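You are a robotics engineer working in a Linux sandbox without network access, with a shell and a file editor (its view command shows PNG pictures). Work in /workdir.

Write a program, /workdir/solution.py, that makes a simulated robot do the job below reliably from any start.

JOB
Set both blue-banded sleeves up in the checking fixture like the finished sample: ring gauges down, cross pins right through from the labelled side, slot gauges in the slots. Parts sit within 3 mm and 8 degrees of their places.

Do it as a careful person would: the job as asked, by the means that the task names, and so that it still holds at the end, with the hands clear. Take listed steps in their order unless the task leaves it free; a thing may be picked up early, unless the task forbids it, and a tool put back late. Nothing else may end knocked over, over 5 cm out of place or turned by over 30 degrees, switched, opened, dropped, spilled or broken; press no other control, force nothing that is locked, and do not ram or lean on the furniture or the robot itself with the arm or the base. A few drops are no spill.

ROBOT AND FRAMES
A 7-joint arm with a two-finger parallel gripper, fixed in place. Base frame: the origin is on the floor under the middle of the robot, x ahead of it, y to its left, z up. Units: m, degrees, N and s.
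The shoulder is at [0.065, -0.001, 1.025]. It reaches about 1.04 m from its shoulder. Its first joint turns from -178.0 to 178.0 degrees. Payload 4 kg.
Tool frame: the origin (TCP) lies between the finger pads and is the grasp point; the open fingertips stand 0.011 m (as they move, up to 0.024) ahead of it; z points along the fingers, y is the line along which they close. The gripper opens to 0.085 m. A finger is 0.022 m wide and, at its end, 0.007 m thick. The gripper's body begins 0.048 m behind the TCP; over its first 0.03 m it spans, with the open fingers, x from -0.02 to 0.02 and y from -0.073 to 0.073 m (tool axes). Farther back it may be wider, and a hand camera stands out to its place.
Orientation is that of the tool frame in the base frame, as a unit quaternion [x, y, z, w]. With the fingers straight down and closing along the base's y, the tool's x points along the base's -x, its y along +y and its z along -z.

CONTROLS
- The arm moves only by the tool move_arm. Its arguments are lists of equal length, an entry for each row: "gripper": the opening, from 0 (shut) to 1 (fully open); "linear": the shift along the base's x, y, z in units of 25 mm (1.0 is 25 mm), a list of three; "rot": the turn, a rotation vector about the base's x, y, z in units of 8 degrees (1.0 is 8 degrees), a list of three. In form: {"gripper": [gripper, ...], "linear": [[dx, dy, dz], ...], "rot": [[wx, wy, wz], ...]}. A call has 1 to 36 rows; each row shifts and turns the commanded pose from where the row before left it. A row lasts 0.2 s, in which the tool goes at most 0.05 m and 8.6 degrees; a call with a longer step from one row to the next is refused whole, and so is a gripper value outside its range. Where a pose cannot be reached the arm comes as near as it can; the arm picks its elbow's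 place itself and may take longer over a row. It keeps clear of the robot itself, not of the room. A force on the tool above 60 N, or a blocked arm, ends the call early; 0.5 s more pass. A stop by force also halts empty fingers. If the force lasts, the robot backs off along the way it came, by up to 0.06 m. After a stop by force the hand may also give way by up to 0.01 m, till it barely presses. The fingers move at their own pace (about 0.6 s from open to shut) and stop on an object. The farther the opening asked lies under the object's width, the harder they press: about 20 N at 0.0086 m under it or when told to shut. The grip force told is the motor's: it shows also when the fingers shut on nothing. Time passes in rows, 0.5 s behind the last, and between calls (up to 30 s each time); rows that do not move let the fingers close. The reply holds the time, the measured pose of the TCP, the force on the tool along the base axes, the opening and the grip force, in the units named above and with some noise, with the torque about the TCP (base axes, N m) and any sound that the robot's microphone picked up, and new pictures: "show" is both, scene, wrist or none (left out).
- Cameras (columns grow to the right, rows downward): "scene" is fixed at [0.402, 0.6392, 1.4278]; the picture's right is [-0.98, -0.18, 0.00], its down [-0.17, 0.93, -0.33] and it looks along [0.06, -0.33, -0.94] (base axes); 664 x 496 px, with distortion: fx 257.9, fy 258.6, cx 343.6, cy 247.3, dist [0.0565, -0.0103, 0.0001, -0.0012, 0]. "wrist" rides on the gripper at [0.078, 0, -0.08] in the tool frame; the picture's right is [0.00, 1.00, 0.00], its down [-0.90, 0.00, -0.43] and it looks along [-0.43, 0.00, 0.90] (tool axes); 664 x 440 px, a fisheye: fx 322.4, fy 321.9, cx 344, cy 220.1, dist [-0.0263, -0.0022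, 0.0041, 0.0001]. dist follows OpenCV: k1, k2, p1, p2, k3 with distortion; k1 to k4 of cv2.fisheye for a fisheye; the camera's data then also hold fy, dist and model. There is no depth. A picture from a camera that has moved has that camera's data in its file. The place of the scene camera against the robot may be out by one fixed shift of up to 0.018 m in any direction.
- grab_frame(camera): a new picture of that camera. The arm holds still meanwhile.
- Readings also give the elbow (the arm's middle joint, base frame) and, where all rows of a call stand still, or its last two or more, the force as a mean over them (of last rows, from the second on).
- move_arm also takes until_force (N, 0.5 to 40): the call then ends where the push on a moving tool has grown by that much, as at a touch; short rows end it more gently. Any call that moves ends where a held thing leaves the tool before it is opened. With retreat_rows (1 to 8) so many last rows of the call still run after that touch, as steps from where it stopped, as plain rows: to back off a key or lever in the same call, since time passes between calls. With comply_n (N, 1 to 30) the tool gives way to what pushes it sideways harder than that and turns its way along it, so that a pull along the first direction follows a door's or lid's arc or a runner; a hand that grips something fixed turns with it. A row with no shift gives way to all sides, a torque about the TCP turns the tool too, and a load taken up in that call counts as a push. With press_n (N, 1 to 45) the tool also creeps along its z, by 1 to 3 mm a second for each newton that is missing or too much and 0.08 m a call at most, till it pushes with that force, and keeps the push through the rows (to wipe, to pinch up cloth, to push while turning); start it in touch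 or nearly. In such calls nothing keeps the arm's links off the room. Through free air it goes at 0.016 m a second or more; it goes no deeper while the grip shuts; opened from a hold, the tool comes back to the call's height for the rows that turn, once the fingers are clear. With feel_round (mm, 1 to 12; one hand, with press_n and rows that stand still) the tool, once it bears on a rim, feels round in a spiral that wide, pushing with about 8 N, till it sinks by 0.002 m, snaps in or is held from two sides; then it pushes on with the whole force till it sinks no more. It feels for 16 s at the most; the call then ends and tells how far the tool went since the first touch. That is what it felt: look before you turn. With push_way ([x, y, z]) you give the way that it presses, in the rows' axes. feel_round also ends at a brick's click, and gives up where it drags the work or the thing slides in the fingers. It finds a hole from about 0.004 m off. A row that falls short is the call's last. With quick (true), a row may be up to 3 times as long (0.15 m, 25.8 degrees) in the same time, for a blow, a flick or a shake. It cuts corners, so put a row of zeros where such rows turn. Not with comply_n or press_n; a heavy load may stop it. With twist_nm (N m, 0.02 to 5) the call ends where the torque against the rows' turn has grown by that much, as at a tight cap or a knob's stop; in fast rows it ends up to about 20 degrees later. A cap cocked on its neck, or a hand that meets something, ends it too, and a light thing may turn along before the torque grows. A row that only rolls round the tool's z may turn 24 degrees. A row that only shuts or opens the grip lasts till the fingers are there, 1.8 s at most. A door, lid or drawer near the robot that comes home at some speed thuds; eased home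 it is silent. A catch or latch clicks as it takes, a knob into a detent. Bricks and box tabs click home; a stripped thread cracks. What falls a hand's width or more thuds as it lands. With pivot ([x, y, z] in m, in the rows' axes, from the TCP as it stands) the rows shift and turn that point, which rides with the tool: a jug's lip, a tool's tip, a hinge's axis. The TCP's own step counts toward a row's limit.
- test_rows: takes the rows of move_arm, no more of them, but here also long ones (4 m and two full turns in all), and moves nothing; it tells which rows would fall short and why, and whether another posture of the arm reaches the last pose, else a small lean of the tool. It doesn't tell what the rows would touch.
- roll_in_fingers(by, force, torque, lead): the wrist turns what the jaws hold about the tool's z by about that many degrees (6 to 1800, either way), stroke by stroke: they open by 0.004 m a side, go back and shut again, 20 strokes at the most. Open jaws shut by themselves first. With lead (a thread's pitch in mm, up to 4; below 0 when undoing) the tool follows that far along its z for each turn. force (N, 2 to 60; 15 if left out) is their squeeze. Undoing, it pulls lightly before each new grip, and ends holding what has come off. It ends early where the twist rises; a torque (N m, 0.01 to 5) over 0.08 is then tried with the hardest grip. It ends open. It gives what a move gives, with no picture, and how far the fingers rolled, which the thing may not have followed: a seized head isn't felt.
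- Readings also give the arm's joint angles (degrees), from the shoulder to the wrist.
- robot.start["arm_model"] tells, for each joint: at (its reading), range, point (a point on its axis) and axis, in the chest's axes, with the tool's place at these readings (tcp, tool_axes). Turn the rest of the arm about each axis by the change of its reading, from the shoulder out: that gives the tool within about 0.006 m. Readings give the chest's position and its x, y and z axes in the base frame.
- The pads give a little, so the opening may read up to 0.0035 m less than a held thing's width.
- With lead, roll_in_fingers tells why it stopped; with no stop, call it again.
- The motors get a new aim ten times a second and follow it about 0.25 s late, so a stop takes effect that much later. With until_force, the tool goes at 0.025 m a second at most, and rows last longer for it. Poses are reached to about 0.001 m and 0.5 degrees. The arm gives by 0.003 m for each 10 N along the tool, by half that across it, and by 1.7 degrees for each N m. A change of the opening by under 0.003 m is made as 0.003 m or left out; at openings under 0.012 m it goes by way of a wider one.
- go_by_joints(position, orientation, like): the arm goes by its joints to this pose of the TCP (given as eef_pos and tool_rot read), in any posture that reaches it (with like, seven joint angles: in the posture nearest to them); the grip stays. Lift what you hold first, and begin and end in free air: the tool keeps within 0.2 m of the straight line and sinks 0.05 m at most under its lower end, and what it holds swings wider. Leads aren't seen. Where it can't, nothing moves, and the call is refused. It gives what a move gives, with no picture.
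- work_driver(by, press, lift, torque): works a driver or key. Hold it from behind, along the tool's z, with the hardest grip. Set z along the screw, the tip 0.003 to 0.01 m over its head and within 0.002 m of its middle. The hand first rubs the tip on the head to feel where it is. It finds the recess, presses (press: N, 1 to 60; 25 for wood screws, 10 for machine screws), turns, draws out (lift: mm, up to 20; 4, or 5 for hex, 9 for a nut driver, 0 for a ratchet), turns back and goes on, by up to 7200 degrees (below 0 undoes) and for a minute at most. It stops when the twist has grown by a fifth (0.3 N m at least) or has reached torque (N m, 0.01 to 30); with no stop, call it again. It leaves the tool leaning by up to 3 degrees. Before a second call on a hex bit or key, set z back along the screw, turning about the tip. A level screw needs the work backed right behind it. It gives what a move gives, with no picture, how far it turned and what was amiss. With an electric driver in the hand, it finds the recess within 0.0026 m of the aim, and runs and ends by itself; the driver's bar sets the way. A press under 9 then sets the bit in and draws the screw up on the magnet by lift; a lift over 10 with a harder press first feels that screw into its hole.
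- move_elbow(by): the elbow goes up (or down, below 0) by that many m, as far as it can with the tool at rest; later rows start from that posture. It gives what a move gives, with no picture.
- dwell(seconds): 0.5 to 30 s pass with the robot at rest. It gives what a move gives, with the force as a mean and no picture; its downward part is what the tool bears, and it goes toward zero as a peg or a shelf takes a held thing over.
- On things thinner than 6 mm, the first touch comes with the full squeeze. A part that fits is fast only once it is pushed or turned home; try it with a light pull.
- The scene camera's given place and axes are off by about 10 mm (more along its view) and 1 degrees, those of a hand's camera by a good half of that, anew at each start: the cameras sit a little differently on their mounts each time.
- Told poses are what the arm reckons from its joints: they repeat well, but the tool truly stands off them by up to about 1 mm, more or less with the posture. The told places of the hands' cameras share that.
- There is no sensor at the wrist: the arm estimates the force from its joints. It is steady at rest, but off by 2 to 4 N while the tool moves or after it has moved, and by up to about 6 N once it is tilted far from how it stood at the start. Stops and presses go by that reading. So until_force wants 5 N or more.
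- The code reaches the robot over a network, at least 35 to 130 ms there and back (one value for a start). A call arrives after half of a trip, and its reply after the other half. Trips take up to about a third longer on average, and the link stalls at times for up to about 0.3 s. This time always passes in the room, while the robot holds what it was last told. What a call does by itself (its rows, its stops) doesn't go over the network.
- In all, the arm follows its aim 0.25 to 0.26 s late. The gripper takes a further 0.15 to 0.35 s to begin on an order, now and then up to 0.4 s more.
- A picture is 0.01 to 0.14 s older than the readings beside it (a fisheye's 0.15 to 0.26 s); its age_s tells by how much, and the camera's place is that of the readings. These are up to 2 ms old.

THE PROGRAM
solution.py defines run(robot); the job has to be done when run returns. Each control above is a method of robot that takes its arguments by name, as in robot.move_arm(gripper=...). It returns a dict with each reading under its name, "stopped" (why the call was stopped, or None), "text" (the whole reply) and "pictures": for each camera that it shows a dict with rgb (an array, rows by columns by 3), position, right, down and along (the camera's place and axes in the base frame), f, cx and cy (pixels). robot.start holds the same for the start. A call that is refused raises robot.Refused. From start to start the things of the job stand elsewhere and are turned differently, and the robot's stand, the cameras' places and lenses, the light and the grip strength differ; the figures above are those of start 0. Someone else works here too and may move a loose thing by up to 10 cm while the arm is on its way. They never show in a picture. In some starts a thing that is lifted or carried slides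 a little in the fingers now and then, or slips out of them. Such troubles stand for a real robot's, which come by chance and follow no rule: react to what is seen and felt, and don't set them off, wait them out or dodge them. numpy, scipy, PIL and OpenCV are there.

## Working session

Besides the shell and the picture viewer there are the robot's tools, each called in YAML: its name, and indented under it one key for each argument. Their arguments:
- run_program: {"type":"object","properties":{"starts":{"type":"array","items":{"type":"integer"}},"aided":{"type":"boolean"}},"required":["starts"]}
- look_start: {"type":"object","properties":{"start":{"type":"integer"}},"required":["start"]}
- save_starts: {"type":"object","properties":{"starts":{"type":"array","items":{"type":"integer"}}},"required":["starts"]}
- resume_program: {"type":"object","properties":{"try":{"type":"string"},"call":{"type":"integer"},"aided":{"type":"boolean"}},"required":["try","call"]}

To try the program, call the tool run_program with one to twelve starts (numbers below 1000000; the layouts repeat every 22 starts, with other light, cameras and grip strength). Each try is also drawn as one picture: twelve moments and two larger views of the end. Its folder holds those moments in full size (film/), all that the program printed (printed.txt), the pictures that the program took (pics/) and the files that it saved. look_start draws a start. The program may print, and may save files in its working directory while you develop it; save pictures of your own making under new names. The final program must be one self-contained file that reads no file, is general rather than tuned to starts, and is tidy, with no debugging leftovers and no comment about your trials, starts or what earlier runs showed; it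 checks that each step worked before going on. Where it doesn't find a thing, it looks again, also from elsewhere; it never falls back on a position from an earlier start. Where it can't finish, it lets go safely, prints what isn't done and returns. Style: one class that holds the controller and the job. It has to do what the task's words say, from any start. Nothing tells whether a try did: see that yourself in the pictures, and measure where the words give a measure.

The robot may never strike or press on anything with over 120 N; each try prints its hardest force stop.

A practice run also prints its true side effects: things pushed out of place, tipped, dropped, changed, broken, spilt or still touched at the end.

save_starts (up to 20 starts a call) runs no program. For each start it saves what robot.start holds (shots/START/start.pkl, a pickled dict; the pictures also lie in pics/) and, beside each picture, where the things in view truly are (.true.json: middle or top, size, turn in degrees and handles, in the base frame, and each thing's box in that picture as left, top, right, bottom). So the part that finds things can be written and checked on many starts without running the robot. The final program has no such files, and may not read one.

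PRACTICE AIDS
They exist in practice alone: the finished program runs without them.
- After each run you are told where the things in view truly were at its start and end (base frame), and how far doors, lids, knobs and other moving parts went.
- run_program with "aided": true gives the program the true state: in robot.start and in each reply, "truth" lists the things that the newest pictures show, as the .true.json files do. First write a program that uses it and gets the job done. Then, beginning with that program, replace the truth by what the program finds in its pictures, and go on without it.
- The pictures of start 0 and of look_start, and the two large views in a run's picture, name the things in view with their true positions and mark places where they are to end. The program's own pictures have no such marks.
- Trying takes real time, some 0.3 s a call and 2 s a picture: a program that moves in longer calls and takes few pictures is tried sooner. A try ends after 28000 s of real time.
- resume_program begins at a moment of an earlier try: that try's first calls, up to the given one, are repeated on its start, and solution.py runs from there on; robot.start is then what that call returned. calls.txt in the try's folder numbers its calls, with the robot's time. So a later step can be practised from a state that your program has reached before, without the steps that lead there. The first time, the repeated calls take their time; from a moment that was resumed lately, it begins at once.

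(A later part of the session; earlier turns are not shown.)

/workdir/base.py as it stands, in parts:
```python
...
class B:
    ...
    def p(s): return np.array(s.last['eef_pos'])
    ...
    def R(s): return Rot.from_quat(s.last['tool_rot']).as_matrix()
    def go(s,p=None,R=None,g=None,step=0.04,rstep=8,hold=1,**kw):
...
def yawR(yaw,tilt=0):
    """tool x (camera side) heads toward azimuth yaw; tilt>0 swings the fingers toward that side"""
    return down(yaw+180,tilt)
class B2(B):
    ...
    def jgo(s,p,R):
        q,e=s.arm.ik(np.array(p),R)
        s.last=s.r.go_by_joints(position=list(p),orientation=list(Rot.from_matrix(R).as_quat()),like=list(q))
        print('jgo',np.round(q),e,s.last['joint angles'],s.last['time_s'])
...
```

View /workdir/v/a.png

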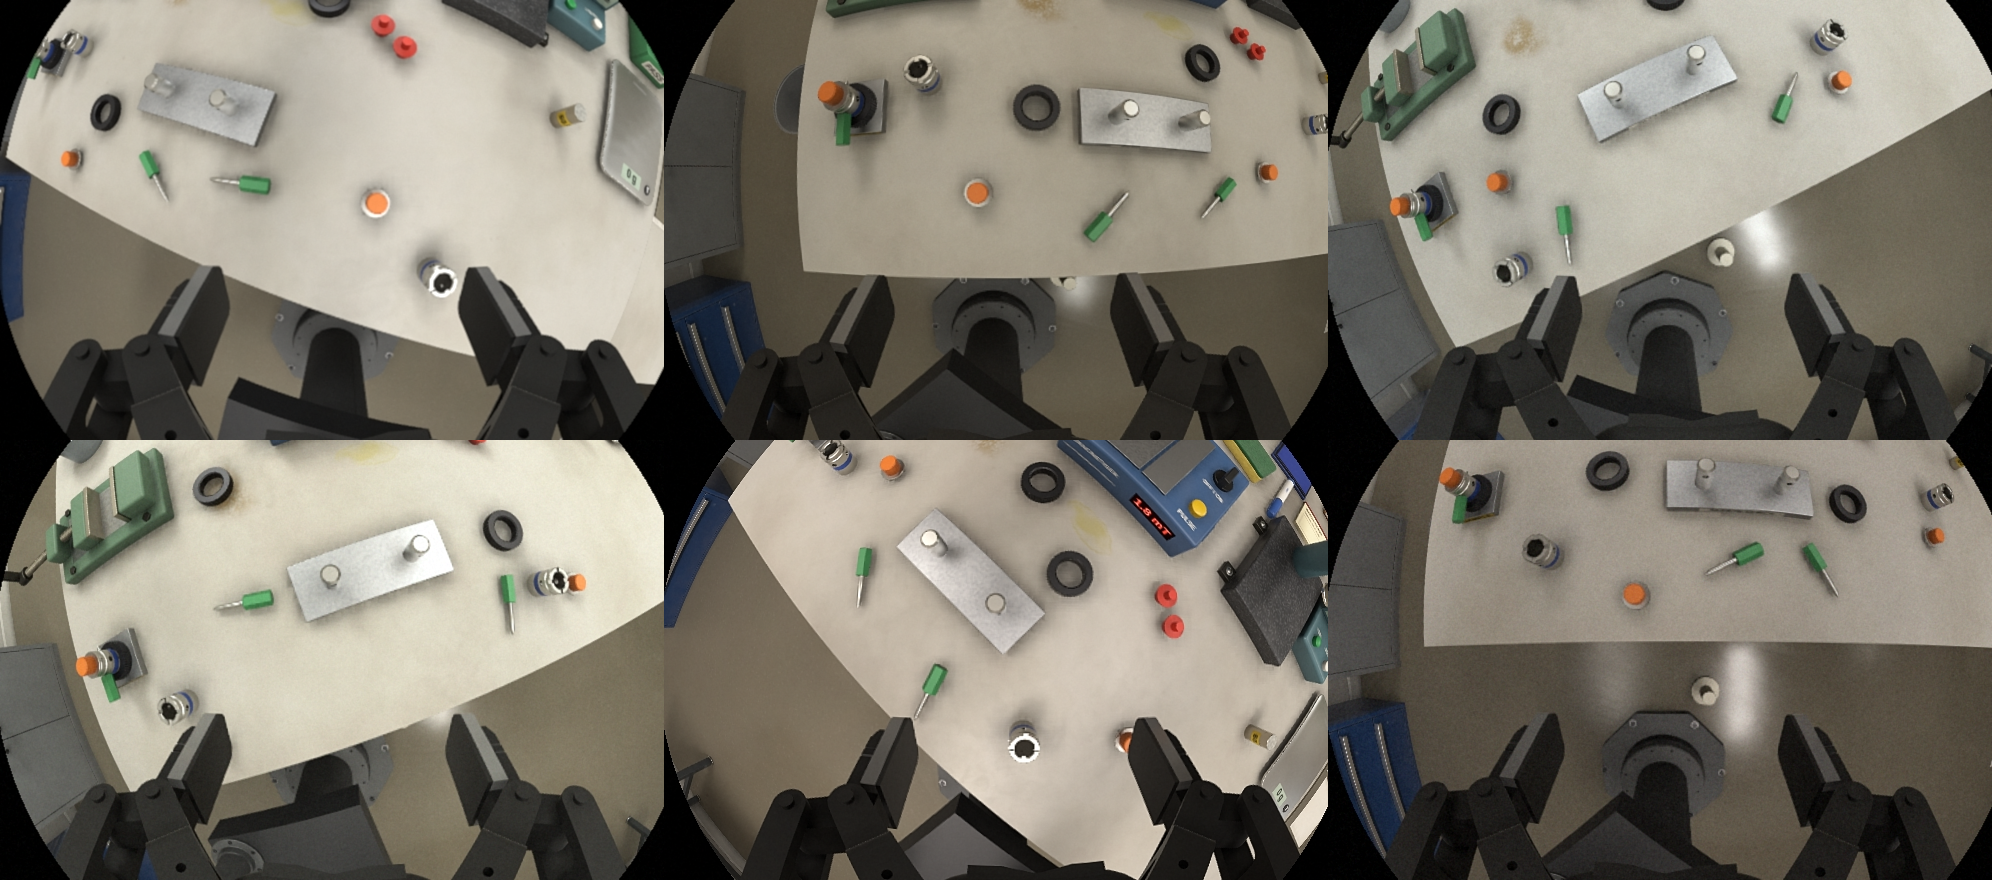

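```bash
cd /workdir; cat base.py > solution.py; cat >> solution.py <<'EOF'
def run(robot):
    b=B2(robot); f=open('out.txt','w')
    def P(*a): print(*a,file=f,flush=True)
    def mv(d,n=1,w=(0,0,0),hold=1,**kw):
        p0=b.p; R0=b.R
        b.last=robot.move_arm(gripper=[b.g]*(n+hold),linear=[list(np.array(d)/25/n)]*n+[[0,0,0]]*hold,rot=[list(np.array(w)/8/n)]*n+[[0,0,0]]*hold,**kw)
        P(np.round(d,2),w,'->',np.round((b.p-p0)*1000,1),np.round(Rot.from_matrix(b.R@R0.T).as_rotvec(degrees=True),2),'z',b.p[2],'F',b.last['force'],b.last['ft_torque'],b.last['stopped'],b.last['time_s'])
    b.jgo([0.5,0.25,1.0],yawR(30))
    b.g=0.0
    for tgt in ([0.57,0.215,0.85],[0.56,0.22,0.80]):
        tgt=np.array(tgt); b.go(tgt,yawR(45),hold=2)
        for i in range(3):
            P('err',np.round((b.p-tgt)*1000,1)); mv((tgt-b.p)*1000)
    for i in range(6): mv([0.2,0,0])
    for i in range(4): mv([0,0,0],w=(0,0,0.2))
    mv([0,0,-25],n=5)
    mv([0,0,-25],n=20,until_force=6); P(b.last['text'])
    mv([0,0,0]); mv([0,0,0]); mv([0,0,1]); mv([0,0,1]); mv([0,0,1]); mv([0,0,3])
    mv([0,0,-10],n=20,until_force=6)
    mv([0,0,0],n=5,press_n=8); P(b.last['text'])
    mv([0,0,0]); mv([0,0,5]); mv([0,0,30],n=2)
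EOF
```

```text
(no output)
```

run_program:
  starts: [1]

```text
start 1: the program ran to its end; ended at 49 s after 32 calls; force stops 0; side effects: none; picture: runs/006_start1/film.png
truly, at the start (base frame, m): ring gauge middle [0.615, 0.433, 0.744], turned 42.0 degrees; blue-banded sleeve middle [0.37, 0.485, 0.764], turned 156.0 degrees; cross pin middle [0.495, 0.28, 0.743], turned 173.0 degrees; slot gauge middle [0.464, 0.403, 0.75], turned -146.0 degrees; ring gauge middle [0.683, 0.22, 0.744], turned 120.0 degrees; blue-banded sleeve middle [0.762, 0.051, 0.764], turned 88.0 degrees; cross pin middle [0.562, 0.147, 0.743], turned -145.0 degrees; slot gauge middle [0.656, 0.121, 0.75], turned -101.0 degrees; checking fixture middle [0.587, 0.332, 0.768], turned -45.0 degrees
truly, at the end (base frame, m): ring gauge middle [0.615, 0.433, 0.744], turned 42.0 degrees; blue-banded sleeve middle [0.37, 0.485, 0.764], turned 156.0 degrees; cross pin middle [0.495, 0.28, 0.743], turned 173.0 degrees; slot gauge middle [0.464, 0.403, 0.75], turned -146.0 degrees; ring gauge middle [0.683, 0.22, 0.744], turned 120.0 degrees; blue-banded sleeve middle [0.762, 0.051, 0.764], turned 88.0 degrees; cross pin middle [0.562, 0.147, 0.743], turned -145.0 degrees; slot gauge middle [0.656, 0.121, 0.75], turned -101.0 degrees; checking fixture middle [0.587, 0.332, 0.768], turned -45.0 degrees; bore plug middle [0.845, 0.279, 0.753], turned -135.0 degrees; bore plug middle [0.834, 0.318, 0.753], turned -135.0 degrees; pulse button middle [0.858, 0.422, 0.81], slid to -0.0 (shut 0.0, open 0.004); demagnetiser power switch middle [0.911, 0.475, 0.816], turned to 0.0 degrees (shut 0.0, open 60.0); glued sample middle [0.333, 0.602, 0.784], turned -45.0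 degrees
truly, parts that move: pulse button slides from 0 (shut) to 4 (open) mm: -0 at the start, -0 to -0 on the way, -0 at the end; demagnetiser power switch turns from 0 (shut) to 60 (open) degrees: 0 at the start, 0 to 0 on the way, 0 at the end
jgo [29. 29. -0. 77. -0. 74.  1.] 4.7261565188029557e-07 [29.5, 29.1, 0.2, 76.2, -0.2, 75.0, 0.8] 7.8
```

```bash
cd /workdir; grep -v -e chest -e elbow -e tool_rot -e joint runs/006_start1/out.txt
```

```text
err [-0.7 -0.8 -0.6]
[0.7 0.8 0.6] (0, 0, 0) -> [0.8 1.2 1. ] [0. 0. 0.] z 0.8504 F [-0.4, -0.2, -1.3] [0.13, -0.07, 0.0] None 10.8
err [0.1 0.4 0.4]
[-0.1 -0.4 -0.4] (0, 0, 0) -> [0. 0. 0.] [0. 0. 0.] z 0.8504 F [-0.4, -0.3, -1.3] [0.14, -0.07, 0.0] None 11.8
err [0.1 0.4 0.4]
[-0.1 -0.4 -0.4] (0, 0, 0) -> [ 0.2 -1.  -1.2] [0. 0. 0.] z 0.8492 F [-0.1, 0.2, -0.8] [0.0, 0.01, 0.07] None 12.8
err [-0.1 -0.3  0.1]
[ 0.1  0.3 -0.1] (0, 0, 0) -> [0.2 0.  0.3] [ 0.15 -0.06  0.  ] z 0.8004 F [0.5, -1.4, -1.0] [0.3, 0.06, -0.02] None 15.3
err [ 0.1 -0.3  0.4]
[-0.1  0.3 -0.4] (0, 0, 0) -> [-0.5  1.5 -1.2] [0. 0. 0.] z 0.7992 F [0.5, -0.7, -0.3] [0.17, 0.07, 0.0] None 16.3
err [-0.4  1.2 -0.8]
[ 0.4 -1.2  0.8] (0, 0, 0) -> [ 0.3 -1.6  1.3] [0. 0. 0.] z 0.8005 F [-0.1, 0.5, -1.0] [-0.01, 0.01, 0.01] None 17.3
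[0.2 0.  0. ] (0, 0, 0) -> [0.  0.1 0. ] [0. 0. 0.] z 0.8005 F [-0.1, 0.5, -0.9] [-0.01, 0.01, 0.02] None 18.3
[0.2 0.  0. ] (0, 0, 0) -> [ 0.   0.  -0.1] [0. 0. 0.] z 0.8004 F [0.0, 0.5, -0.9] [-0.02, 0.03, 0.02] None 19.3
[0.2 0.  0. ] (0, 0, 0) -> [1.  0.3 0.2] [0. 0. 0.] z 0.8006 F [-0.6, 1.2, -1.2] [-0.16, -0.08, 0.0] None 20.3
[0.2 0.  0. ] (0, 0, 0) -> [0.  0.  0.1] [0. 0. 0.] z 0.8007 F [-0.6, 1.1, -1.2] [-0.15, -0.06, 0.01] None 21.3
[0.2 0.  0. ] (0, 0, 0) -> [ 0.   0.1 -0.1] [0. 0. 0.] z 0.8006 F [-0.6, 1.1, -1.1] [-0.15, -0.07, 0.0] None 22.3
[0.2 0.  0. ] (0, 0, 0) -> [ 0.  -0.1  0. ] [0. 0. 0.] z 0.8006 F [-0.6, 1.2, -1.2] [-0.15, -0.07, 0.01] None 23.3
[0 0 0] (0, 0, 0.2) -> [ 0.  -0.9 -0.2] [-0.04  0.11  0.51] z 0.8004 F [-0.3, 1.0, -0.9] [-0.17, -0.02, 0.0] None 24.3
[0 0 0] (0, 0, 0.2) -> [0.1 0.1 0.1] [0. 0. 0.] z 0.8005 F [-0.3, 1.1, -0.9] [-0.19, -0.02, -0.01] None 25.3
[0 0 0] (0, 0, 0.2) -> [ 0.   0.  -0.1] [0. 0. 0.] z 0.8004 F [-0.4, 1.1, -0.9] [-0.18, -0.02, 0.0] None 26.3
[0 0 0] (0, 0, 0.2) -> [ 0.  -0.1  0. ] [ 0.04 -0.11  0.47] z 0.8004 F [-0.8, 0.9, -0.9] [-0.1, -0.15, -0.02] None 27.3
[  0   0 -25] (0, 0, 0) -> [  0.3   0.2 -25.7] [-0.15  0.06 -0.  ] z 0.7747 F [-0.5, -0.6, -0.3] [0.09, -0.13, 0.07] None 29.1
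[  0   0 -25] (0, 0, 0) -> [  0.2   0.6 -15.8] [0. 0. 0.] z 0.7589 F [-1.0, -1.0, 0.0] [0.01, -0.12, 0.02] stopped in row 18: the force on the tool changed by as much as was asked; the commanded pose now lies on the row's line, as far along as the tool got 33.3
time_s: 33.3
eef_pos: [0.5615, 0.2199, 0.7589]
force: [-1.0, -1.0, 0.0]
ft_torque: [0.01, -0.12, 0.02]
gripper_width: 0.0
grip_force: 31.6
stopped in row 18: the force on the tool changed by as much as was asked; the commanded pose now lies on the row's line, as far along as the tool got
[0 0 0] (0, 0, 0) -> [0.2 0.1 0. ] [ 0.15 -0.06  0.  ] z 0.7589 F [-0.6, -0.9, -0.7] [0.02, -0.13, 0.02] None 34.3
[0 0 0] (0, 0, 0) -> [0. 0. 0.] [0. 0. 0.] z 0.7589 F [-0.7, -0.9, -0.8] [0.02, -0.15, 0.01] None 35.3
[0 0 1] (0, 0, 0) -> [ 0.  -0.3  0.9] [0. 0. 0.] z 0.7598 F [-1.0, -1.2, -0.5] [0.03, -0.18, 0.01] None 36.3
[0 0 1] (0, 0, 0) -> [-0.1  0.4  1.1] [0. 0. 0.] z 0.7609 F [-0.6, -1.1, -0.7] [0.05, -0.12, -0.02] None 37.3
[0 0 1] (0, 0, 0) -> [ 0.1 -0.1  1.2] [0. 0. 0.] z 0.7621 F [-0.4, -0.6, -0.9] [0.1, -0.01, -0.04] None 38.3
[0 0 3] (0, 0, 0) -> [-0.3 -0.2  2.2] [0. 0. 0.] z 0.7643 F [0.7, -0.8, -1.2] [0.11, 0.11, -0.1] None 39.3
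[  0   0 -10] (0, 0, 0) -> [ 0.  -0.9 -5.5] [-0.15  0.06 -0.  ] z 0.7588 F [0.0, -0.7, -0.1] [0.13, 0.16, 0.08] stopped in row 19: the force on the tool changed by as much as was asked; the commanded pose now lies on the row's line, as far along as the tool got 43.7
[0 0 0] (0, 0, 0) -> [ 0.1  0.2 -0.1] [0. 0. 0.] z 0.7587 F [-2.3, -1.9, 8.0] [0.06, 0.27, 0.07] None 45.5
time_s: 45.5
eef_pos: [0.5615, 0.2191, 0.7587]
force: [-2.3, -1.9, 8.0]
mean force: [-2.32, -1.87, 7.59]
ft_torque: [0.06, 0.27, 0.07]
gripper_width: 0.0
grip_force: 31.8
[0 0 0] (0, 0, 0) -> [0. 0. 0.] [0. 0. 0.] z 0.7587 F [-2.3, -1.9, 8.0] [0.06, 0.26, 0.07] None 46.5
[0 0 5] (0, 0, 0) -> [0.  0.  0.1] [ 0.15 -0.06  0.  ] z 0.7588 F [0.6, -1.0, -0.7] [0.15, 0.22, 0.13] None 47.5
[ 0  0 30] (0, 0, 0) -> [ 0.1  0.6 30.8] [0. 0. 0.] z 0.7896 F [-1.1, -0.6, -1.6] [0.15, -0.16, -0.09] None 48.7
```

```bash
cd /workdir && ls && cat base.py
```

```text
base.py
cal1.pkl
cal2.pkl
mont.py
parts1.pkl
pics
runs
shots
solution.py
start0
t1.py
t2.py
t3.py
t4.py
t5.py
t6.py
t7.py
v
vis0.py
import numpy as np, pickle, cv2
from scipy.spatial.transform import Rotation as Rot
def rz(a): return Rot.from_euler('z',a,degrees=True).as_matrix()
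def down(yaw=0,pitch=0):
    """tool x along rz(yaw)*(-x); pitch about the tool's y"""
    return rz(yaw)@np.diag([-1.,1,-1])@Rot.from_euler('y',pitch,degrees=True).as_matrix()
CAMP=np.array([0.078,0,-0.08]); CAMA=np.array([-0.43,0,0.9027])
class B:
    def __init__(s,robot):
        s.r=robot; s.last=robot.start; s.g=1.0; s.log=[]
    @property
    def p(s): return np.array(s.last['eef_pos'])
    @property
    def R(s): return Rot.from_quat(s.last['tool_rot']).as_matrix()
    def go(s,p=None,R=None,g=None,step=0.04,rstep=8,hold=1,**kw):
        p=s.p if p is None else np.array(p); R=s.R if R is None else R
        if g is not None: s.g=g
        d=p-s.p; w=Rot.from_matrix(R@s.R.T).as_rotvec(degrees=True)
        n=int(max(1,np.ceil(np.linalg.norm(d)/step),np.ceil(np.linalg.norm(w)/rstep)))
        lin=[list(d/n/0.025)]*n+[[0,0,0]]*hold; rot=[list(w/n/8)]*n+[[0,0,0]]*hold
        for i in range(0,len(lin),36):
            s.last=s.r.move_arm(gripper=[s.g]*len(lin[i:i+36]),linear=lin[i:i+36],rot=rot[i:i+36],**kw)
            if s.last['stopped']: print('STOP',s.last['stopped']); break
        return s.last
    def pic(s,name,cam='wrist'):
        o=s.r.grab_frame(camera=cam)
        s.log.append((name,{k:v for k,v in o.items()},dict(s.last,pictures=None)))
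        return o
    def save(s,n='log.pkl'): pickle.dump(s.log,open(n,'wb'))
    def view(s,name,target,yaw,pitch,dist):
        R=down(yaw,pitch); p=np.array(target)-R@(CAMA*dist+CAMP)
        s.go(p,R,hold=2); print(name,np.round(p,4),s.last['eef_pos'],s.last['joint angles'])
        return s.pic(name)

class Arm:
    def __init__(s,start):
        m=start['arm_model']; s.q0=np.array(m['at']); s.lim=np.array(m['range'])
        C=np.array(start['chest axes']).T; c=np.array(start['chest position'])
        s.pt=np.array(m['point'])@C.T+c; s.ax=np.array(m['axis'])@C.T; s.ax/=np.linalg.norm(s.ax,axis=1)[:,None]
        s.tcp=C@m['tcp']+c; s.R0=C@np.array(m['tool_axes']).T
    def fk(s,q):
        R=np.eye(3); t=np.zeros(3); P=[];A=[]
        for p,a,d in zip(s.pt,s.ax,np.radians(q-s.q0)):
            P.append(R@p+t); A.append(R@a)
            Q=cv2.Rodrigues(a*d)[0]; t=t+R@(p-Q@p); R=R@Q
        return R@s.tcp+t,R@s.R0,np.array(P),np.array(A)
    def ik(s,p,R,q=None):
        if q is None:
            az=np.degrees(np.arctan2(p[1],p[0]-0.06))
            x=R[:,0]; yaw=np.degrees(np.arctan2(x[1],x[0]))
            q=np.array([az,40,0,70,0,70,(yaw-az+180)%360-180.])
        q=np.array(q,float)
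        for i in range(60):
            t,Q,P,A=s.fk(q)
            e=np.r_[p-t,0.3*cv2.Rodrigues(R@Q.T)[0].ravel(),-0.02*np.radians(q[2])]
            J=np.vstack([np.cross(A,t-P).T,0.3*A.T,0.02*np.eye(7)[2]])
            d=np.linalg.solve(J.T@J+1e-4*np.eye(7),J.T@e)
            d*=min(1,0.4/np.abs(d).max()); q=np.clip(q+np.degrees(d),s.lim[:,0]+2,s.lim[:,1]-2)
            if np.abs(d).max()<1e-4: break
        return q,np.linalg.norm(e[:6])

def yawR(yaw,tilt=0):
    """tool x (camera side) heads toward azimuth yaw; tilt>0 swings the fingers toward that side"""
    return down(yaw+180,tilt)
class B2(B):
    def __init__(s,robot):
        super().__init__(robot); s.arm=Arm(robot.start)
    def jgo(s,p,R):
        q,e=s.arm.ik(np.array(p),R)
        s.last=s.r.go_by_joints(position=list(p),orientation=list(Rot.from_matrix(R).as_quat()),like=list(q))
        print('jgo',np.round(q),e,s.last['joint angles'],s.last['time_s'])
    def shot(s,name,n=3,show='wrist'):
        s.last=s.r.move_arm(gripper=[s.g]*n,linear=[[0,0,0]]*n,rot=[[0,0,0]]*n,show=show)
        s.log.append((name,s.last)); return s.last
    def view(s,name,target,yaw,tilt,dist):
        R=yawR(yaw,tilt); p=np.array(target)-R@(CAMA*dist+CAMP)
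        q,e=s.arm.ik(p,R)
        if e>1e-3: print(name,'unreachable'); return
        dq=q[6]-s.last['joint angles'][6]
        if abs(dq)>150:
            w=rz(np.sign(dq)*90)@s.R
            s.go(s.p,w)
        s.go(p,R,hold=0); s.shot(name)
        print(name,np.round((s.p-p)*1000,1),np.round(Rot.from_matrix(s.R@R.T).as_rotvec(degrees=True),2),s.last['joint angles'],np.round(q),s.last['force'])
```

```bash
cd /workdir && cat vis0.py && cat t2.py && cat t4.py && cat mont.py
```

```text
import numpy as np, cv2
from types import SimpleNamespace as NS
from scipy.spatial.transform import Rotation
MM=1e-3
def unit(v): return v/np.linalg.norm(v,axis=-1,keepdims=True)
def turn(v): return cv2.Rodrigues(np.asarray(v,float))[0]
def rz(a): return turn([0,0,np.radians(a)])
def pose(R=np.eye(3),p=(0,0,0)):
    T=np.eye(4); T[:3,:3]=R; T[:3,3]=p; return T
def inv(T): return pose(T[:3,:3].T,-T[:3,:3].T@T[:3,3])
def apply(T,X): return np.asarray(X)@T[:3,:3].T+T[:3,3]
def project(lens,X):
    r=np.hypot(X[...,0],X[...,1])+1e-12; th=np.arctan2(r,X[...,2]); k=lens.k; t2=th*th
    d=th*(1+t2*(k[0]+t2*(k[1]+t2*(k[2]+t2*k[3]))))/r
    return X[...,:2]*d[...,None]*lens.f+lens.c
def rays(lens,uv):
    m=(np.asarray(uv,float)-lens.c)/lens.f; d=np.linalg.norm(m,axis=-1)+1e-12; th=d.copy(); k=lens.k
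    for _ in range(6):
        t2=th*th; th=d/(1+t2*(k[0]+t2*(k[1]+t2*(k[2]+t2*k[3]))))
    return np.concatenate([m*(np.sin(th)/d)[...,None],np.cos(th)[...,None]],-1)
def sample(img,uv):
    u=uv.reshape(-1,2).astype(np.float32); n=len(u); w=4096
    u=np.concatenate([u,np.zeros((-n%w,2),np.float32)]).reshape(-1,w,2)
    o=cv2.remap(img,u,None,cv2.INTER_CUBIC,borderMode=cv2.BORDER_REPLICATE)
    return o.reshape(-1,*img.shape[2:])[:n].reshape(*uv.shape[:-1],*img.shape[2:])
def mkview(o,name=''):
    c=o['pictures']['wrist']
    lens=NS(f=np.array([c['f'],c['fy']]),c=np.array([c['cx'],c['cy']]),k=np.array(c['dist']))
    Rc=Rotation.from_matrix(np.array([c['right'],c['down'],c['along']]).T).as_matrix()
    return NS(name=name,lens=lens,rgb=c['rgb'],img=c['rgb'].astype(np.float32),told=pose(Rc,c['position']),
              tool=pose(Rotation.from_quat(o['tool_rot']).as_matrix(),o['eef_pos']),width=o['gripper_width'],q=o['joint angles'])
def circ(r,z,c=(0,0),n=90):
    a=np.linspace(0,2*np.pi,n+1); return np.c_[c[0]+r*np.cos(a),c[1]+r*np.sin(a),z+0*a]*MM
def poly(P,z): P=np.array(P+P[:1],float); return np.concatenate([np.linspace(np.r_[a,z],np.r_[b,z],20) for a,b in zip(P,P[1:])])*MM
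def overlay(v,cam,curves,c3,r,z):
    Ti=inv(cam); c=project(v.lens,apply(Ti,c3))
    M=np.array([[z,0,z*(r-c[0])],[0,z,z*(r-c[1])]],float)
    o=cv2.warpAffine(v.rgb[:,:,::-1].copy(),M,(int(2*r*z),int(2*r*z)),flags=cv2.INTER_CUBIC)
    for X in curves:
        u=(project(v.lens,apply(Ti,X))-c+r)*z
        for p in u: cv2.circle(o,(int(p[0]*16),int(p[1]*16)),12,(255,0,255),-1,cv2.LINE_AA,4)
    cv2.putText(o,v.name,(5,20),0,0.6,(255,0,255),2)
    return o

# ---------------------------------------------------------------- solids
def drum(r,z0,z1,paint,bore=0.,at=(0,0),inside=None):
    return NS(r=r*MM,z=np.array([z0,z1])*MM,paint=paint,bore=bore*MM,at=np.array(at)*MM,inside=inside or paint,corners=None)
def prism(corners,z0,z1,paint):
    c=np.array(corners,float)*MM; e=np.roll(c,-1,0)-c; n=unit(np.c_[e[:,1],-e[:,0]])
    return NS(corners=c,n=n,d=(n*c).sum(1),z=np.array([z0,z1])*MM,paint=paint,bore=0,inside=paint)
def box(x0,x1,y0,y1,z0,z1,paint): return prism([(x0,y0),(x1,y0),(x1,y1),(x0,y1)],z0,z1,paint)
def through_circle(o,d,r):
    a=(d*d).sum(1)+1e-12; b=d@o/a; q=b*b-(o@o-r*r)/a
    s=np.where(q>0,np.sqrt(np.abs(q)),np.nan); return -b-s,-b+s
def pierce(s,o,d):
    """distance to the solid along each ray, and the face that is met"""
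    t=(s.z-o[2])/(d[:,2:]+1e-12); t0,t1=t.min(1),t.max(1)
    if s.corners is None:
        a,b=through_circle(o[:2]-s.at,d[:,:2],s.r); side=1
    else:
        k=d[:,:2]@s.n.T+1e-12; t=(s.d-s.n@o[:2])/k
        e=np.where(k<0,t,-np.inf); a,b,side=e.max(1),np.where(k>0,t,np.inf).min(1),2+e.argmax(1)
    face=np.where(a>t0,side,0); t0,t1=np.maximum(t0,a),np.minimum(t1,b)
    if s.bore:
        a,b=through_circle(o[:2]-s.at,d[:,:2],s.bore); hollow=(a<t0)&(t0<b)
        t0=np.where(hollow,b,t0); face=np.where(hollow,-1,face)
    return np.where((t0<t1)&(t0>0),t0,np.inf),face
PAINTS=['bench','steel','dark','orange','green','blue','hand']
def cast(bodies,eye,dirs):
    depth=np.full(len(dirs),np.inf); paint=np.zeros(len(dirs),int); tag=np.full(len(dirs),-9); k=0
    for T,solids in bodies:
        o,d=apply(inv(T),eye),dirs@T[:3,:3]
        for s in solids:
            t,face=pierce(s,o,d); near=t<depth-1e-6; k+=1
            depth[near]=t[near]; tag[near]=(face if s.corners is None else face+20*k)[near]
            paint[near]=np.where(face[near]<0,PAINTS.index(s.inside),PAINTS.index(s.paint))
    return depth,paint,tag
def outlines(solids,eye,gap,counts=None):
    """points and tangents on all lines of the solids that may show as edges"""
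    P,D,K=[],[],[]
    def line(a,b,k):
        n=int(np.linalg.norm(b-a)/gap)+1 if counts is None else counts[len(P)]; P.append(a+(b-a)*((np.arange(n)+.5)/n)[:,None]); D.append(np.tile(unit(b-a),(n,1))); K.extend([k]*n)
    for i,s in enumerate(solids):
        if s.corners is None:
            for j,r in enumerate([s.r,s.bore][:1+(s.bore>0)]):
                a=np.linspace(0,2*np.pi,int(2*np.pi*r/gap)+4 if counts is None else counts[len(P)],endpoint=False); c,sn=np.cos(a),np.sin(a)
                for l,z in enumerate(s.z):
                    P.append(np.c_[s.at[0]+r*c,s.at[1]+r*sn,z+0*a]); D.append(np.c_[-sn,c,0*a]); K.extend([i*100+j*2+l]*len(a))
            e=eye[:2]-s.at; far=np.linalg.norm(e)
            if far>s.r:
                for a in np.arctan2(e[1],e[0])+np.arccos(s.r/far)*np.array([1,-1]):
                    c=s.at+s.r*np.array([np.cos(a),np.sin(a)]); line(np.r_[c,s.z[0]],np.r_[c,s.z[1]],i*100+4)
        else:
            for j,(a,b) in enumerate(zip(s.corners,np.roll(s.corners,-1,0))):
                for l,z in enumerate(s.z): line(np.r_[a,z],np.r_[b,z],i*100+j*3+l)
                line(np.r_[a,s.z[0]],np.r_[a,s.z[1]],i*100+j*3+2)
    outlines.counts=[len(p) for p in P]
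    return np.concatenate(P),np.concatenate(D),np.array(K)
HEX=[(10*np.cos(a),10*np.sin(a)) for a in np.radians(np.arange(0,360,60))]
SHAPES=dict(
 fixture=[box(-95,95,-35,35,0,12,'steel')]+[drum(10,12,64.5,'steel',at=(x,0)) for x in (-50,50)]+[drum(8.5,64.5,66,'steel',at=(x,0)) for x in (-50,50)],
 sleeve=[drum(17,0,21,'steel',10.5,inside='dark'),drum(17,21,30,'blue',10.5,inside='dark'),drum(17,30,57,'steel',10.5,inside='dark')],
 ring=[drum(28,0,18,'dark',17.7)],
 gauge=[drum(17,4,8,'steel'),drum(12,8,30,'orange'),drum(11,30,31,'orange')],
 pin=[prism(HEX,-17,17,'green'),drum(3,17,53,'steel'),drum(1.5,53,61,'steel')])
def reach_of(width): # how far the fingertips stand ahead of the TCP, mm
    return 11+13*(1-(width/0.085)**2)
def fingers(width):
    w,tip=width/MM/2,reach_of(width); out=[]
    for s in (1,-1):
        b=lambda x,y0,y1,z0,z1: box(-x,x,*sorted((s*y0,s*y1)),z0,z1,'hand')
        out+=[b(11,w,w+7.5,tip-37.5,tip),b(9,w+7.5,w+16,tip-40,tip-10),b(21,w-1-0.35*w,w+50,tip-90,tip-41)]
    return out+[box(-38,38,-45,45,-120,-56,'hand')]
CUES=dict(orange=[.7,0,-.7],green=[-.6,1.0,-.4],blue=[-.6,-.3,.9],dark=[-.33,-.33,-.33])
def edge_points(v,cam,T,solids,others,gap):
    eye=cam[:3,3]
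    P,D,K=outlines(solids,apply(inv(T),eye),gap); K=K+np.arange(len(K))*10000; X=apply(T,P); D=D@T[:3,:3].T
    look=X-eye; far=np.linalg.norm(look,axis=1); N=np.cross(D,look/far[:,None]); ok=np.linalg.norm(N,axis=1)>0.15; N=unit(N)
    bodies=[(T,solids)]; n=len(P)
    d,p,t=cast(bodies,eye,unit(np.r_[look-0.12*MM*N,look+0.12*MM*N]))
    da,db,pa,pb=d[:n],d[n:],p[:n],p[n:]
    with np.errstate(invalid='ignore'):
        ok&=(np.maximum(da,db)>far-1*MM)&((pa!=pb)|(abs(da-db)>4*MM)|((t[:n]!=t[n:])&(t[:n]>10)))
    P,K,look,far,N,pa,pb=(a[ok] for a in (P,K,look,far,N,pa,pb))
    ok=np.ones(len(P),bool)
    for s in (-1,1):
        d,p,_=cast(others,eye,unit(look+s*1.5*MM*N)); ok&=d>far-1*MM
        
    return tuple(a[ok] for a in (P,K,look,N,pa,pb))
def measure(v,cam,T,solids,others,reach,gap=1.5*MM):
    P,K,look,N,pa,pb=edge_points(v,cam,T,solids,others,gap)
    Rc=cam[:3,:3]; u=project(v.lens,look@Rc); n=unit(project(v.lens,(look+1e-5*N)@Rc)-u)
    h,w=v.img.shape[:2]
    ok=(u[:,0]>6)&(u[:,0]<w-7)&(u[:,1]>6)&(u[:,1]<h-7)&(np.linalg.norm(u-v.lens.c,axis=1)<325)
    P,K,u,n,pa,pb=(a[ok] for a in (P,K,u,n,pa,pb))
    if len(P)==0: return None
    tang=np.c_[-n[:,1],n[:,0]]; s=np.arange(-reach-1,reach+1.01,0.5)
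    prof=sum(sample(v.img,(u+k*tang)[:,None]+s[None,:,None]*n[:,None]) for k in (-1,0,1))/3
    g=(prof[:,2:]-prof[:,:-2]); s=s[1:-1]
    cue=np.array([CUES.get(p,[0,0,0]) for p in PAINTS],float); W=cue[pb]-cue[pa]
    signed=W.any(1)
    G=np.where(signed[:,None],np.einsum('nsc,nc->ns',g,W),abs(g.mean(2)))
    peak=(G[:,1:-1]>=G[:,:-2])&(G[:,1:-1]>G[:,2:])
    j=(np.where(peak,G[:,1:-1],0)*np.exp(-0.5*(s[1:-1]/(0.6*reach))**2)).argmax(1)+1; i=np.arange(len(j))
    a,b,c=G[i,j-1],G[i,j],G[i,j+1]; off=s[j]+0.25*(a-c)/np.minimum(a-2*b+c,-1e-6)
    ok=peak[i,j-1]&(b>2.0)
    e=u+np.clip(off,-reach,reach)[:,None]*n
    m=unit(np.cross(rays(v.lens,e+0.5*tang),rays(v.lens,e-0.5*tang)))*v.lens.f[0]
    m*=np.sign((m*rays(v.lens,e+n)).sum(1))[:,None]
    wt=np.minimum(1,b/12)*np.where(signed,1,0.6)
    return NS(P=P[ok],m=m[ok],w=wt[ok],K=K[ok]%10000,I=K[ok]//10000,eye=apply(inv(T),cam[:3,3]),u=u[ok],e=e[ok],tried=len(ok),all=u)
from vis0 import *; import pickle,time; from mont import *
from scipy.optimize import least_squares
def setup(run,skip=4):
    L=pickle.load(open(f'runs/{run}/log.pkl','rb')); V=[mkview(o,n) for n,o in L][skip:]
    return V
def lie(yaw): return rz(yaw)@np.array([[1,0,0],[0,0,1],[0,-1,0.]])
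M0=pose(np.array([[0,-.9028,-.43],[1,0,0],[0,-.43,.9028]]),[0.078,0,-0.08]); M0[:3,:3]=Rotation.from_matrix(M0[:3,:3]).as_matrix()
if __name__=='__main__':
    V=setup('004_start1'); Z=0.735
    parts=[NS(kind='fixture',T=pose(rz(-45),[.587,.332,Z])),NS(kind='ring',T=pose(p=[.615,.433,Z])),NS(kind='ring',T=pose(p=[.683,.22,Z])),
      NS(kind='sleeve',T=pose(rz(156),[.37,.485,Z])),NS(kind='gauge',T=pose(rz(-146),[.464,.403,Z])),NS(kind='gauge',T=pose(p=[.656,.121,Z])),
      NS(kind='pin',T=pose(lie(173),[.495,.28,Z+.00866])@pose(p=[0,0,-.022])),NS(kind='pin',T=pose(lie(-145),[.562,.147,Z+.00866])@pose(p=[0,0,-.022]))]
    pickle.dump(parts,open('parts1.pkl','wb'))
    ims=[]
    for v in [V[3],V[7]]:
        cam=v.told; im=cv2.resize(v.rgb[:,:,::-1],None,fx=1.5,fy=1.5)
        for p in parts:
            t=time.time(); e=measure(v,cam,p.T,SHAPES[p.kind],[(q.T,SHAPES[q.kind]) for q in parts if q is not p]+[(v.tool,fingers(v.width))],10)
            if e is None: continue
            for u in e.all: cv2.circle(im,tuple(((u+.5)*1.5-.5).round().astype(int)),1,(255,0,255),-1)
        print(time.time()-t)
        ims.append(im)
    mont(ims,2,'v/a.png')
from t2 import *
import vis0,copy,sys
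def nudge(T,d): return pose(turn(d[3:])@T[:3,:3],T[:3,3]+d[:3])
DIM=dict(pl=95,pw=35,ph=12,ps=50,pr=10,pt=62.5,pr2=8.5,pt2=64,sr=17,b0=21,b1=30,st=56.5,sb=10.5,sb2=11.5,rr=28,rh=16,rb=17.7,fr=17,f0=4,f1=8,kr=12,k1=29,kr2=11,k2=30,hr=10,hl=17,nr=3,n1=53,nr2=1.5,n2=61)
def shapes(d):
    d=NS(**d); H=[(d.hr*np.cos(a),d.hr*np.sin(a)) for a in np.radians(np.arange(0,360,60))]
    return dict(fixture=[box(-d.pl,d.pl,-d.pw,d.pw,0,d.ph,'steel')]+[drum(d.pr,d.ph,d.pt,'steel',at=(x,0)) for x in (-d.ps,d.ps)]+[drum(d.pr2,d.pt,d.pt2,'steel',at=(x,0)) for x in (-d.ps,d.ps)],
 sleeve=[drum(d.sr,0,d.b0,'steel',d.sb,inside='dark'),drum(d.sr,d.b0,d.b1,'blue',d.sb,inside='dark'),drum(d.sr,d.b1,d.st,'steel',d.sb,inside='dark')],
 ring=[drum(d.rr,0,d.rh,'dark',d.rb)],
 gauge=[drum(d.fr,d.f0,d.f1,'steel'),drum(d.kr,d.f1,d.k1,'orange'),drum(d.kr2,d.k1,d.k2,'orange')],
 pin=[prism(H,-d.hl,d.hl,'green'),drum(d.nr,d.hl,d.n1,'steel'),drum(d.nr2,d.n1,d.n2,'steel')])
def adjust(V,parts,st,reaches,src='tool',vs=(0.3*MM,0.001)):
    keys=list(DIM); nP,nV=len(parts),len(V); N0=7+6*nP+6*nV; N=N0+len(keys)
    for v in V:
        if not hasattr(v,'dv'): v.dv=np.zeros(6)
    for reach in reaches:
        E=[]; S=shapes(DIM); dS=[shapes({**DIM,k:DIM[k]+0.01}) for k in keys]
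        base=lambda v:(v.told@inv(st.M0) if src=='told' else v.tool)
        for iv,v in enumerate(V):
            cam=nudge(base(v),v.dv)@st.M
            for ip,p in enumerate(parts):
                if np.linalg.norm(p.T[:3,3]-cam[:3,3])>0.30: continue
                e=measure(v,cam,p.T,S[p.kind],[(q.T,S[q.kind]) for q in parts if q is not p and np.linalg.norm(q.T[:3,3]-p.T[:3,3])<0.2]+[(cam@inv(st.M),fingers(v.width))],reach)
                if e is not None and len(e.P)>5:
                    P0=outlines(S[p.kind],e.eye,1.5*MM)[0]; c=outlines.counts
                    e.dP=np.zeros((len(e.P),3,len(keys)))
                    for j,s in enumerate(dS):
                        if repr(s[p.kind])!=repr(S[p.kind]) if iv==-1 else (p.kind,j) in USE:
                            P1=outlines(s[p.kind],e.eye,1.5*MM,c)[0]
                            if len(P1)==len(P0): e.dP[:,:,j]=(P1-P0)[e.I]/0.01
                    E.append((iv,ip,e))
        for it in range(6):
            H=np.zeros((N,N)); g=np.zeros(N); allr=[]
            for iv,ip,e in E:
                v,p=V[iv],parts[ip]; tool=nudge(base(v),v.dv); cam=tool@st.M
                X=apply(p.T,e.P); L=X-cam[:3,3]; n=e.m@cam[:3,:3].T/np.linalg.norm(L,axis=1)[:,None]
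                r=(n*L).sum(1); e.r=r; e.n=n@p.T[:3,:3]; allr.append(r)
                Jc=-np.c_[n,np.cross(L,n)]
                J=np.c_[Jc[:,:3]@tool[:3,:3],Jc[:,3:]@tool[:3,:3],n[:,2],n,np.cross(X-p.T[:3,3],n),-n,-np.cross(X-tool[:3,3],n),np.einsum('nc,nck->nk',e.n,e.dP)]
                w=0.3*e.w/(1+(r/(0.3*reach))**2); e.ww=w
                idx=np.r_[:7,7+6*ip:13+6*ip,7+6*nP+6*iv:13+6*nP+6*iv,N0:N]
                H[np.ix_(idx,idx)]+=J.T@(J*w[:,None]); g[idx]+=J.T@(w*r)
            sig=np.r_[[0.01]*3,[0.03]*3,0.02,np.concatenate([[.02,.02,1e-7,1e-7,1e-7,1 if p.kind in('fixture','pin','sample') else 1e-7] for p in parts]),np.tile([vs[0]]*3+[vs[1]]*3,nV),[0.5]*len(keys)]
            cur=np.r_[np.zeros(7+6*nP),np.concatenate([v.dv for v in V]),np.zeros(len(keys))]
            d=-np.linalg.solve(H+np.diag(sig**-2.),g+cur/sig**2)
            st.M=nudge(st.M,d[:6]); st.Z+=d[6]
            for ip,p in enumerate(parts): p.T=nudge(p.T,d[7+6*ip:13+6*ip]+[0,0,d[6],0,0,0])
            for iv,v in enumerate(V): v.dv=v.dv+d[7+6*nP+6*iv:13+6*nP+6*iv]
            for j,k in enumerate(keys): DIM[k]+=d[N0+j]
            for iv,ip,e in E: e.P=e.P+e.dP@d[N0:]
        r=np.concatenate(allr)
        print(reach,'n',len(r),'mad',np.median(abs(r)).round(3),'M',(st.M[:3,3]*1000).round(2),Rotation.from_matrix(st.M[:3,:3]@M0[:3,:3].T).as_rotvec(degrees=True).round(2),'Z',round(st.Z*1000,2))
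    return E
S0=shapes(DIM); USE={(kind,j) for j,k in enumerate(DIM) for kind in S0 if repr(shapes({**DIM,k:DIM[k]+0.5})[kind])!=repr(S0[kind])}
if __name__=='__main__':
    np.set_printoptions(suppress=True)
    W,P,st=pickle.load(open('cal1.pkl','rb'))
    P[5].T[:2,3]=.656,.121
    for src in ['tool']:
        E=adjust(W,P,st,[8,6,5,4,3,3,2,2],src)
        print(np.array([v.dv for v in W]).std(0)*1000)
        for p in P: print(p.kind,(p.T[:3,3]*1000).round(2),np.degrees(np.arctan2(p.T[1,0],p.T[0,0])).round(2))
        print({k:round(float(x),2) for k,x in DIM.items()})
    pickle.dump((W,P,st,DIM),open('cal2.pkl','wb'))
    E=adjust(W,P,st,[3,2,2],'told'); print(np.array([v.dv for v in W]).std(0)*1000)
import pickle,sys,cv2,numpy as np
def mont(ims,cols,out):
    h=max(i.shape[0] for i in ims); w=max(i.shape[1] for i in ims)
    ims=[cv2.copyMakeBorder(i,0,h-i.shape[0],0,w-i.shape[1],cv2.BORDER_CONSTANT) for i in ims]
    while len(ims)%cols: ims.append(np.zeros_like(ims[0]))
    cv2.imwrite(out,np.vstack([np.hstack(ims[i:i+cols]) for i in range(0,len(ims),cols)]))
def crop(im,c,r,z,name=''):
    M=np.array([[z,0,z*(r-c[0])],[0,z,z*(r-c[1])]],float)
    o=cv2.warpAffine(im,M,(int(2*r*z),int(2*r*z)),flags=cv2.INTER_CUBIC)
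    cv2.putText(o,name,(5,20),0,0.6,(255,0,255),2); return o
```

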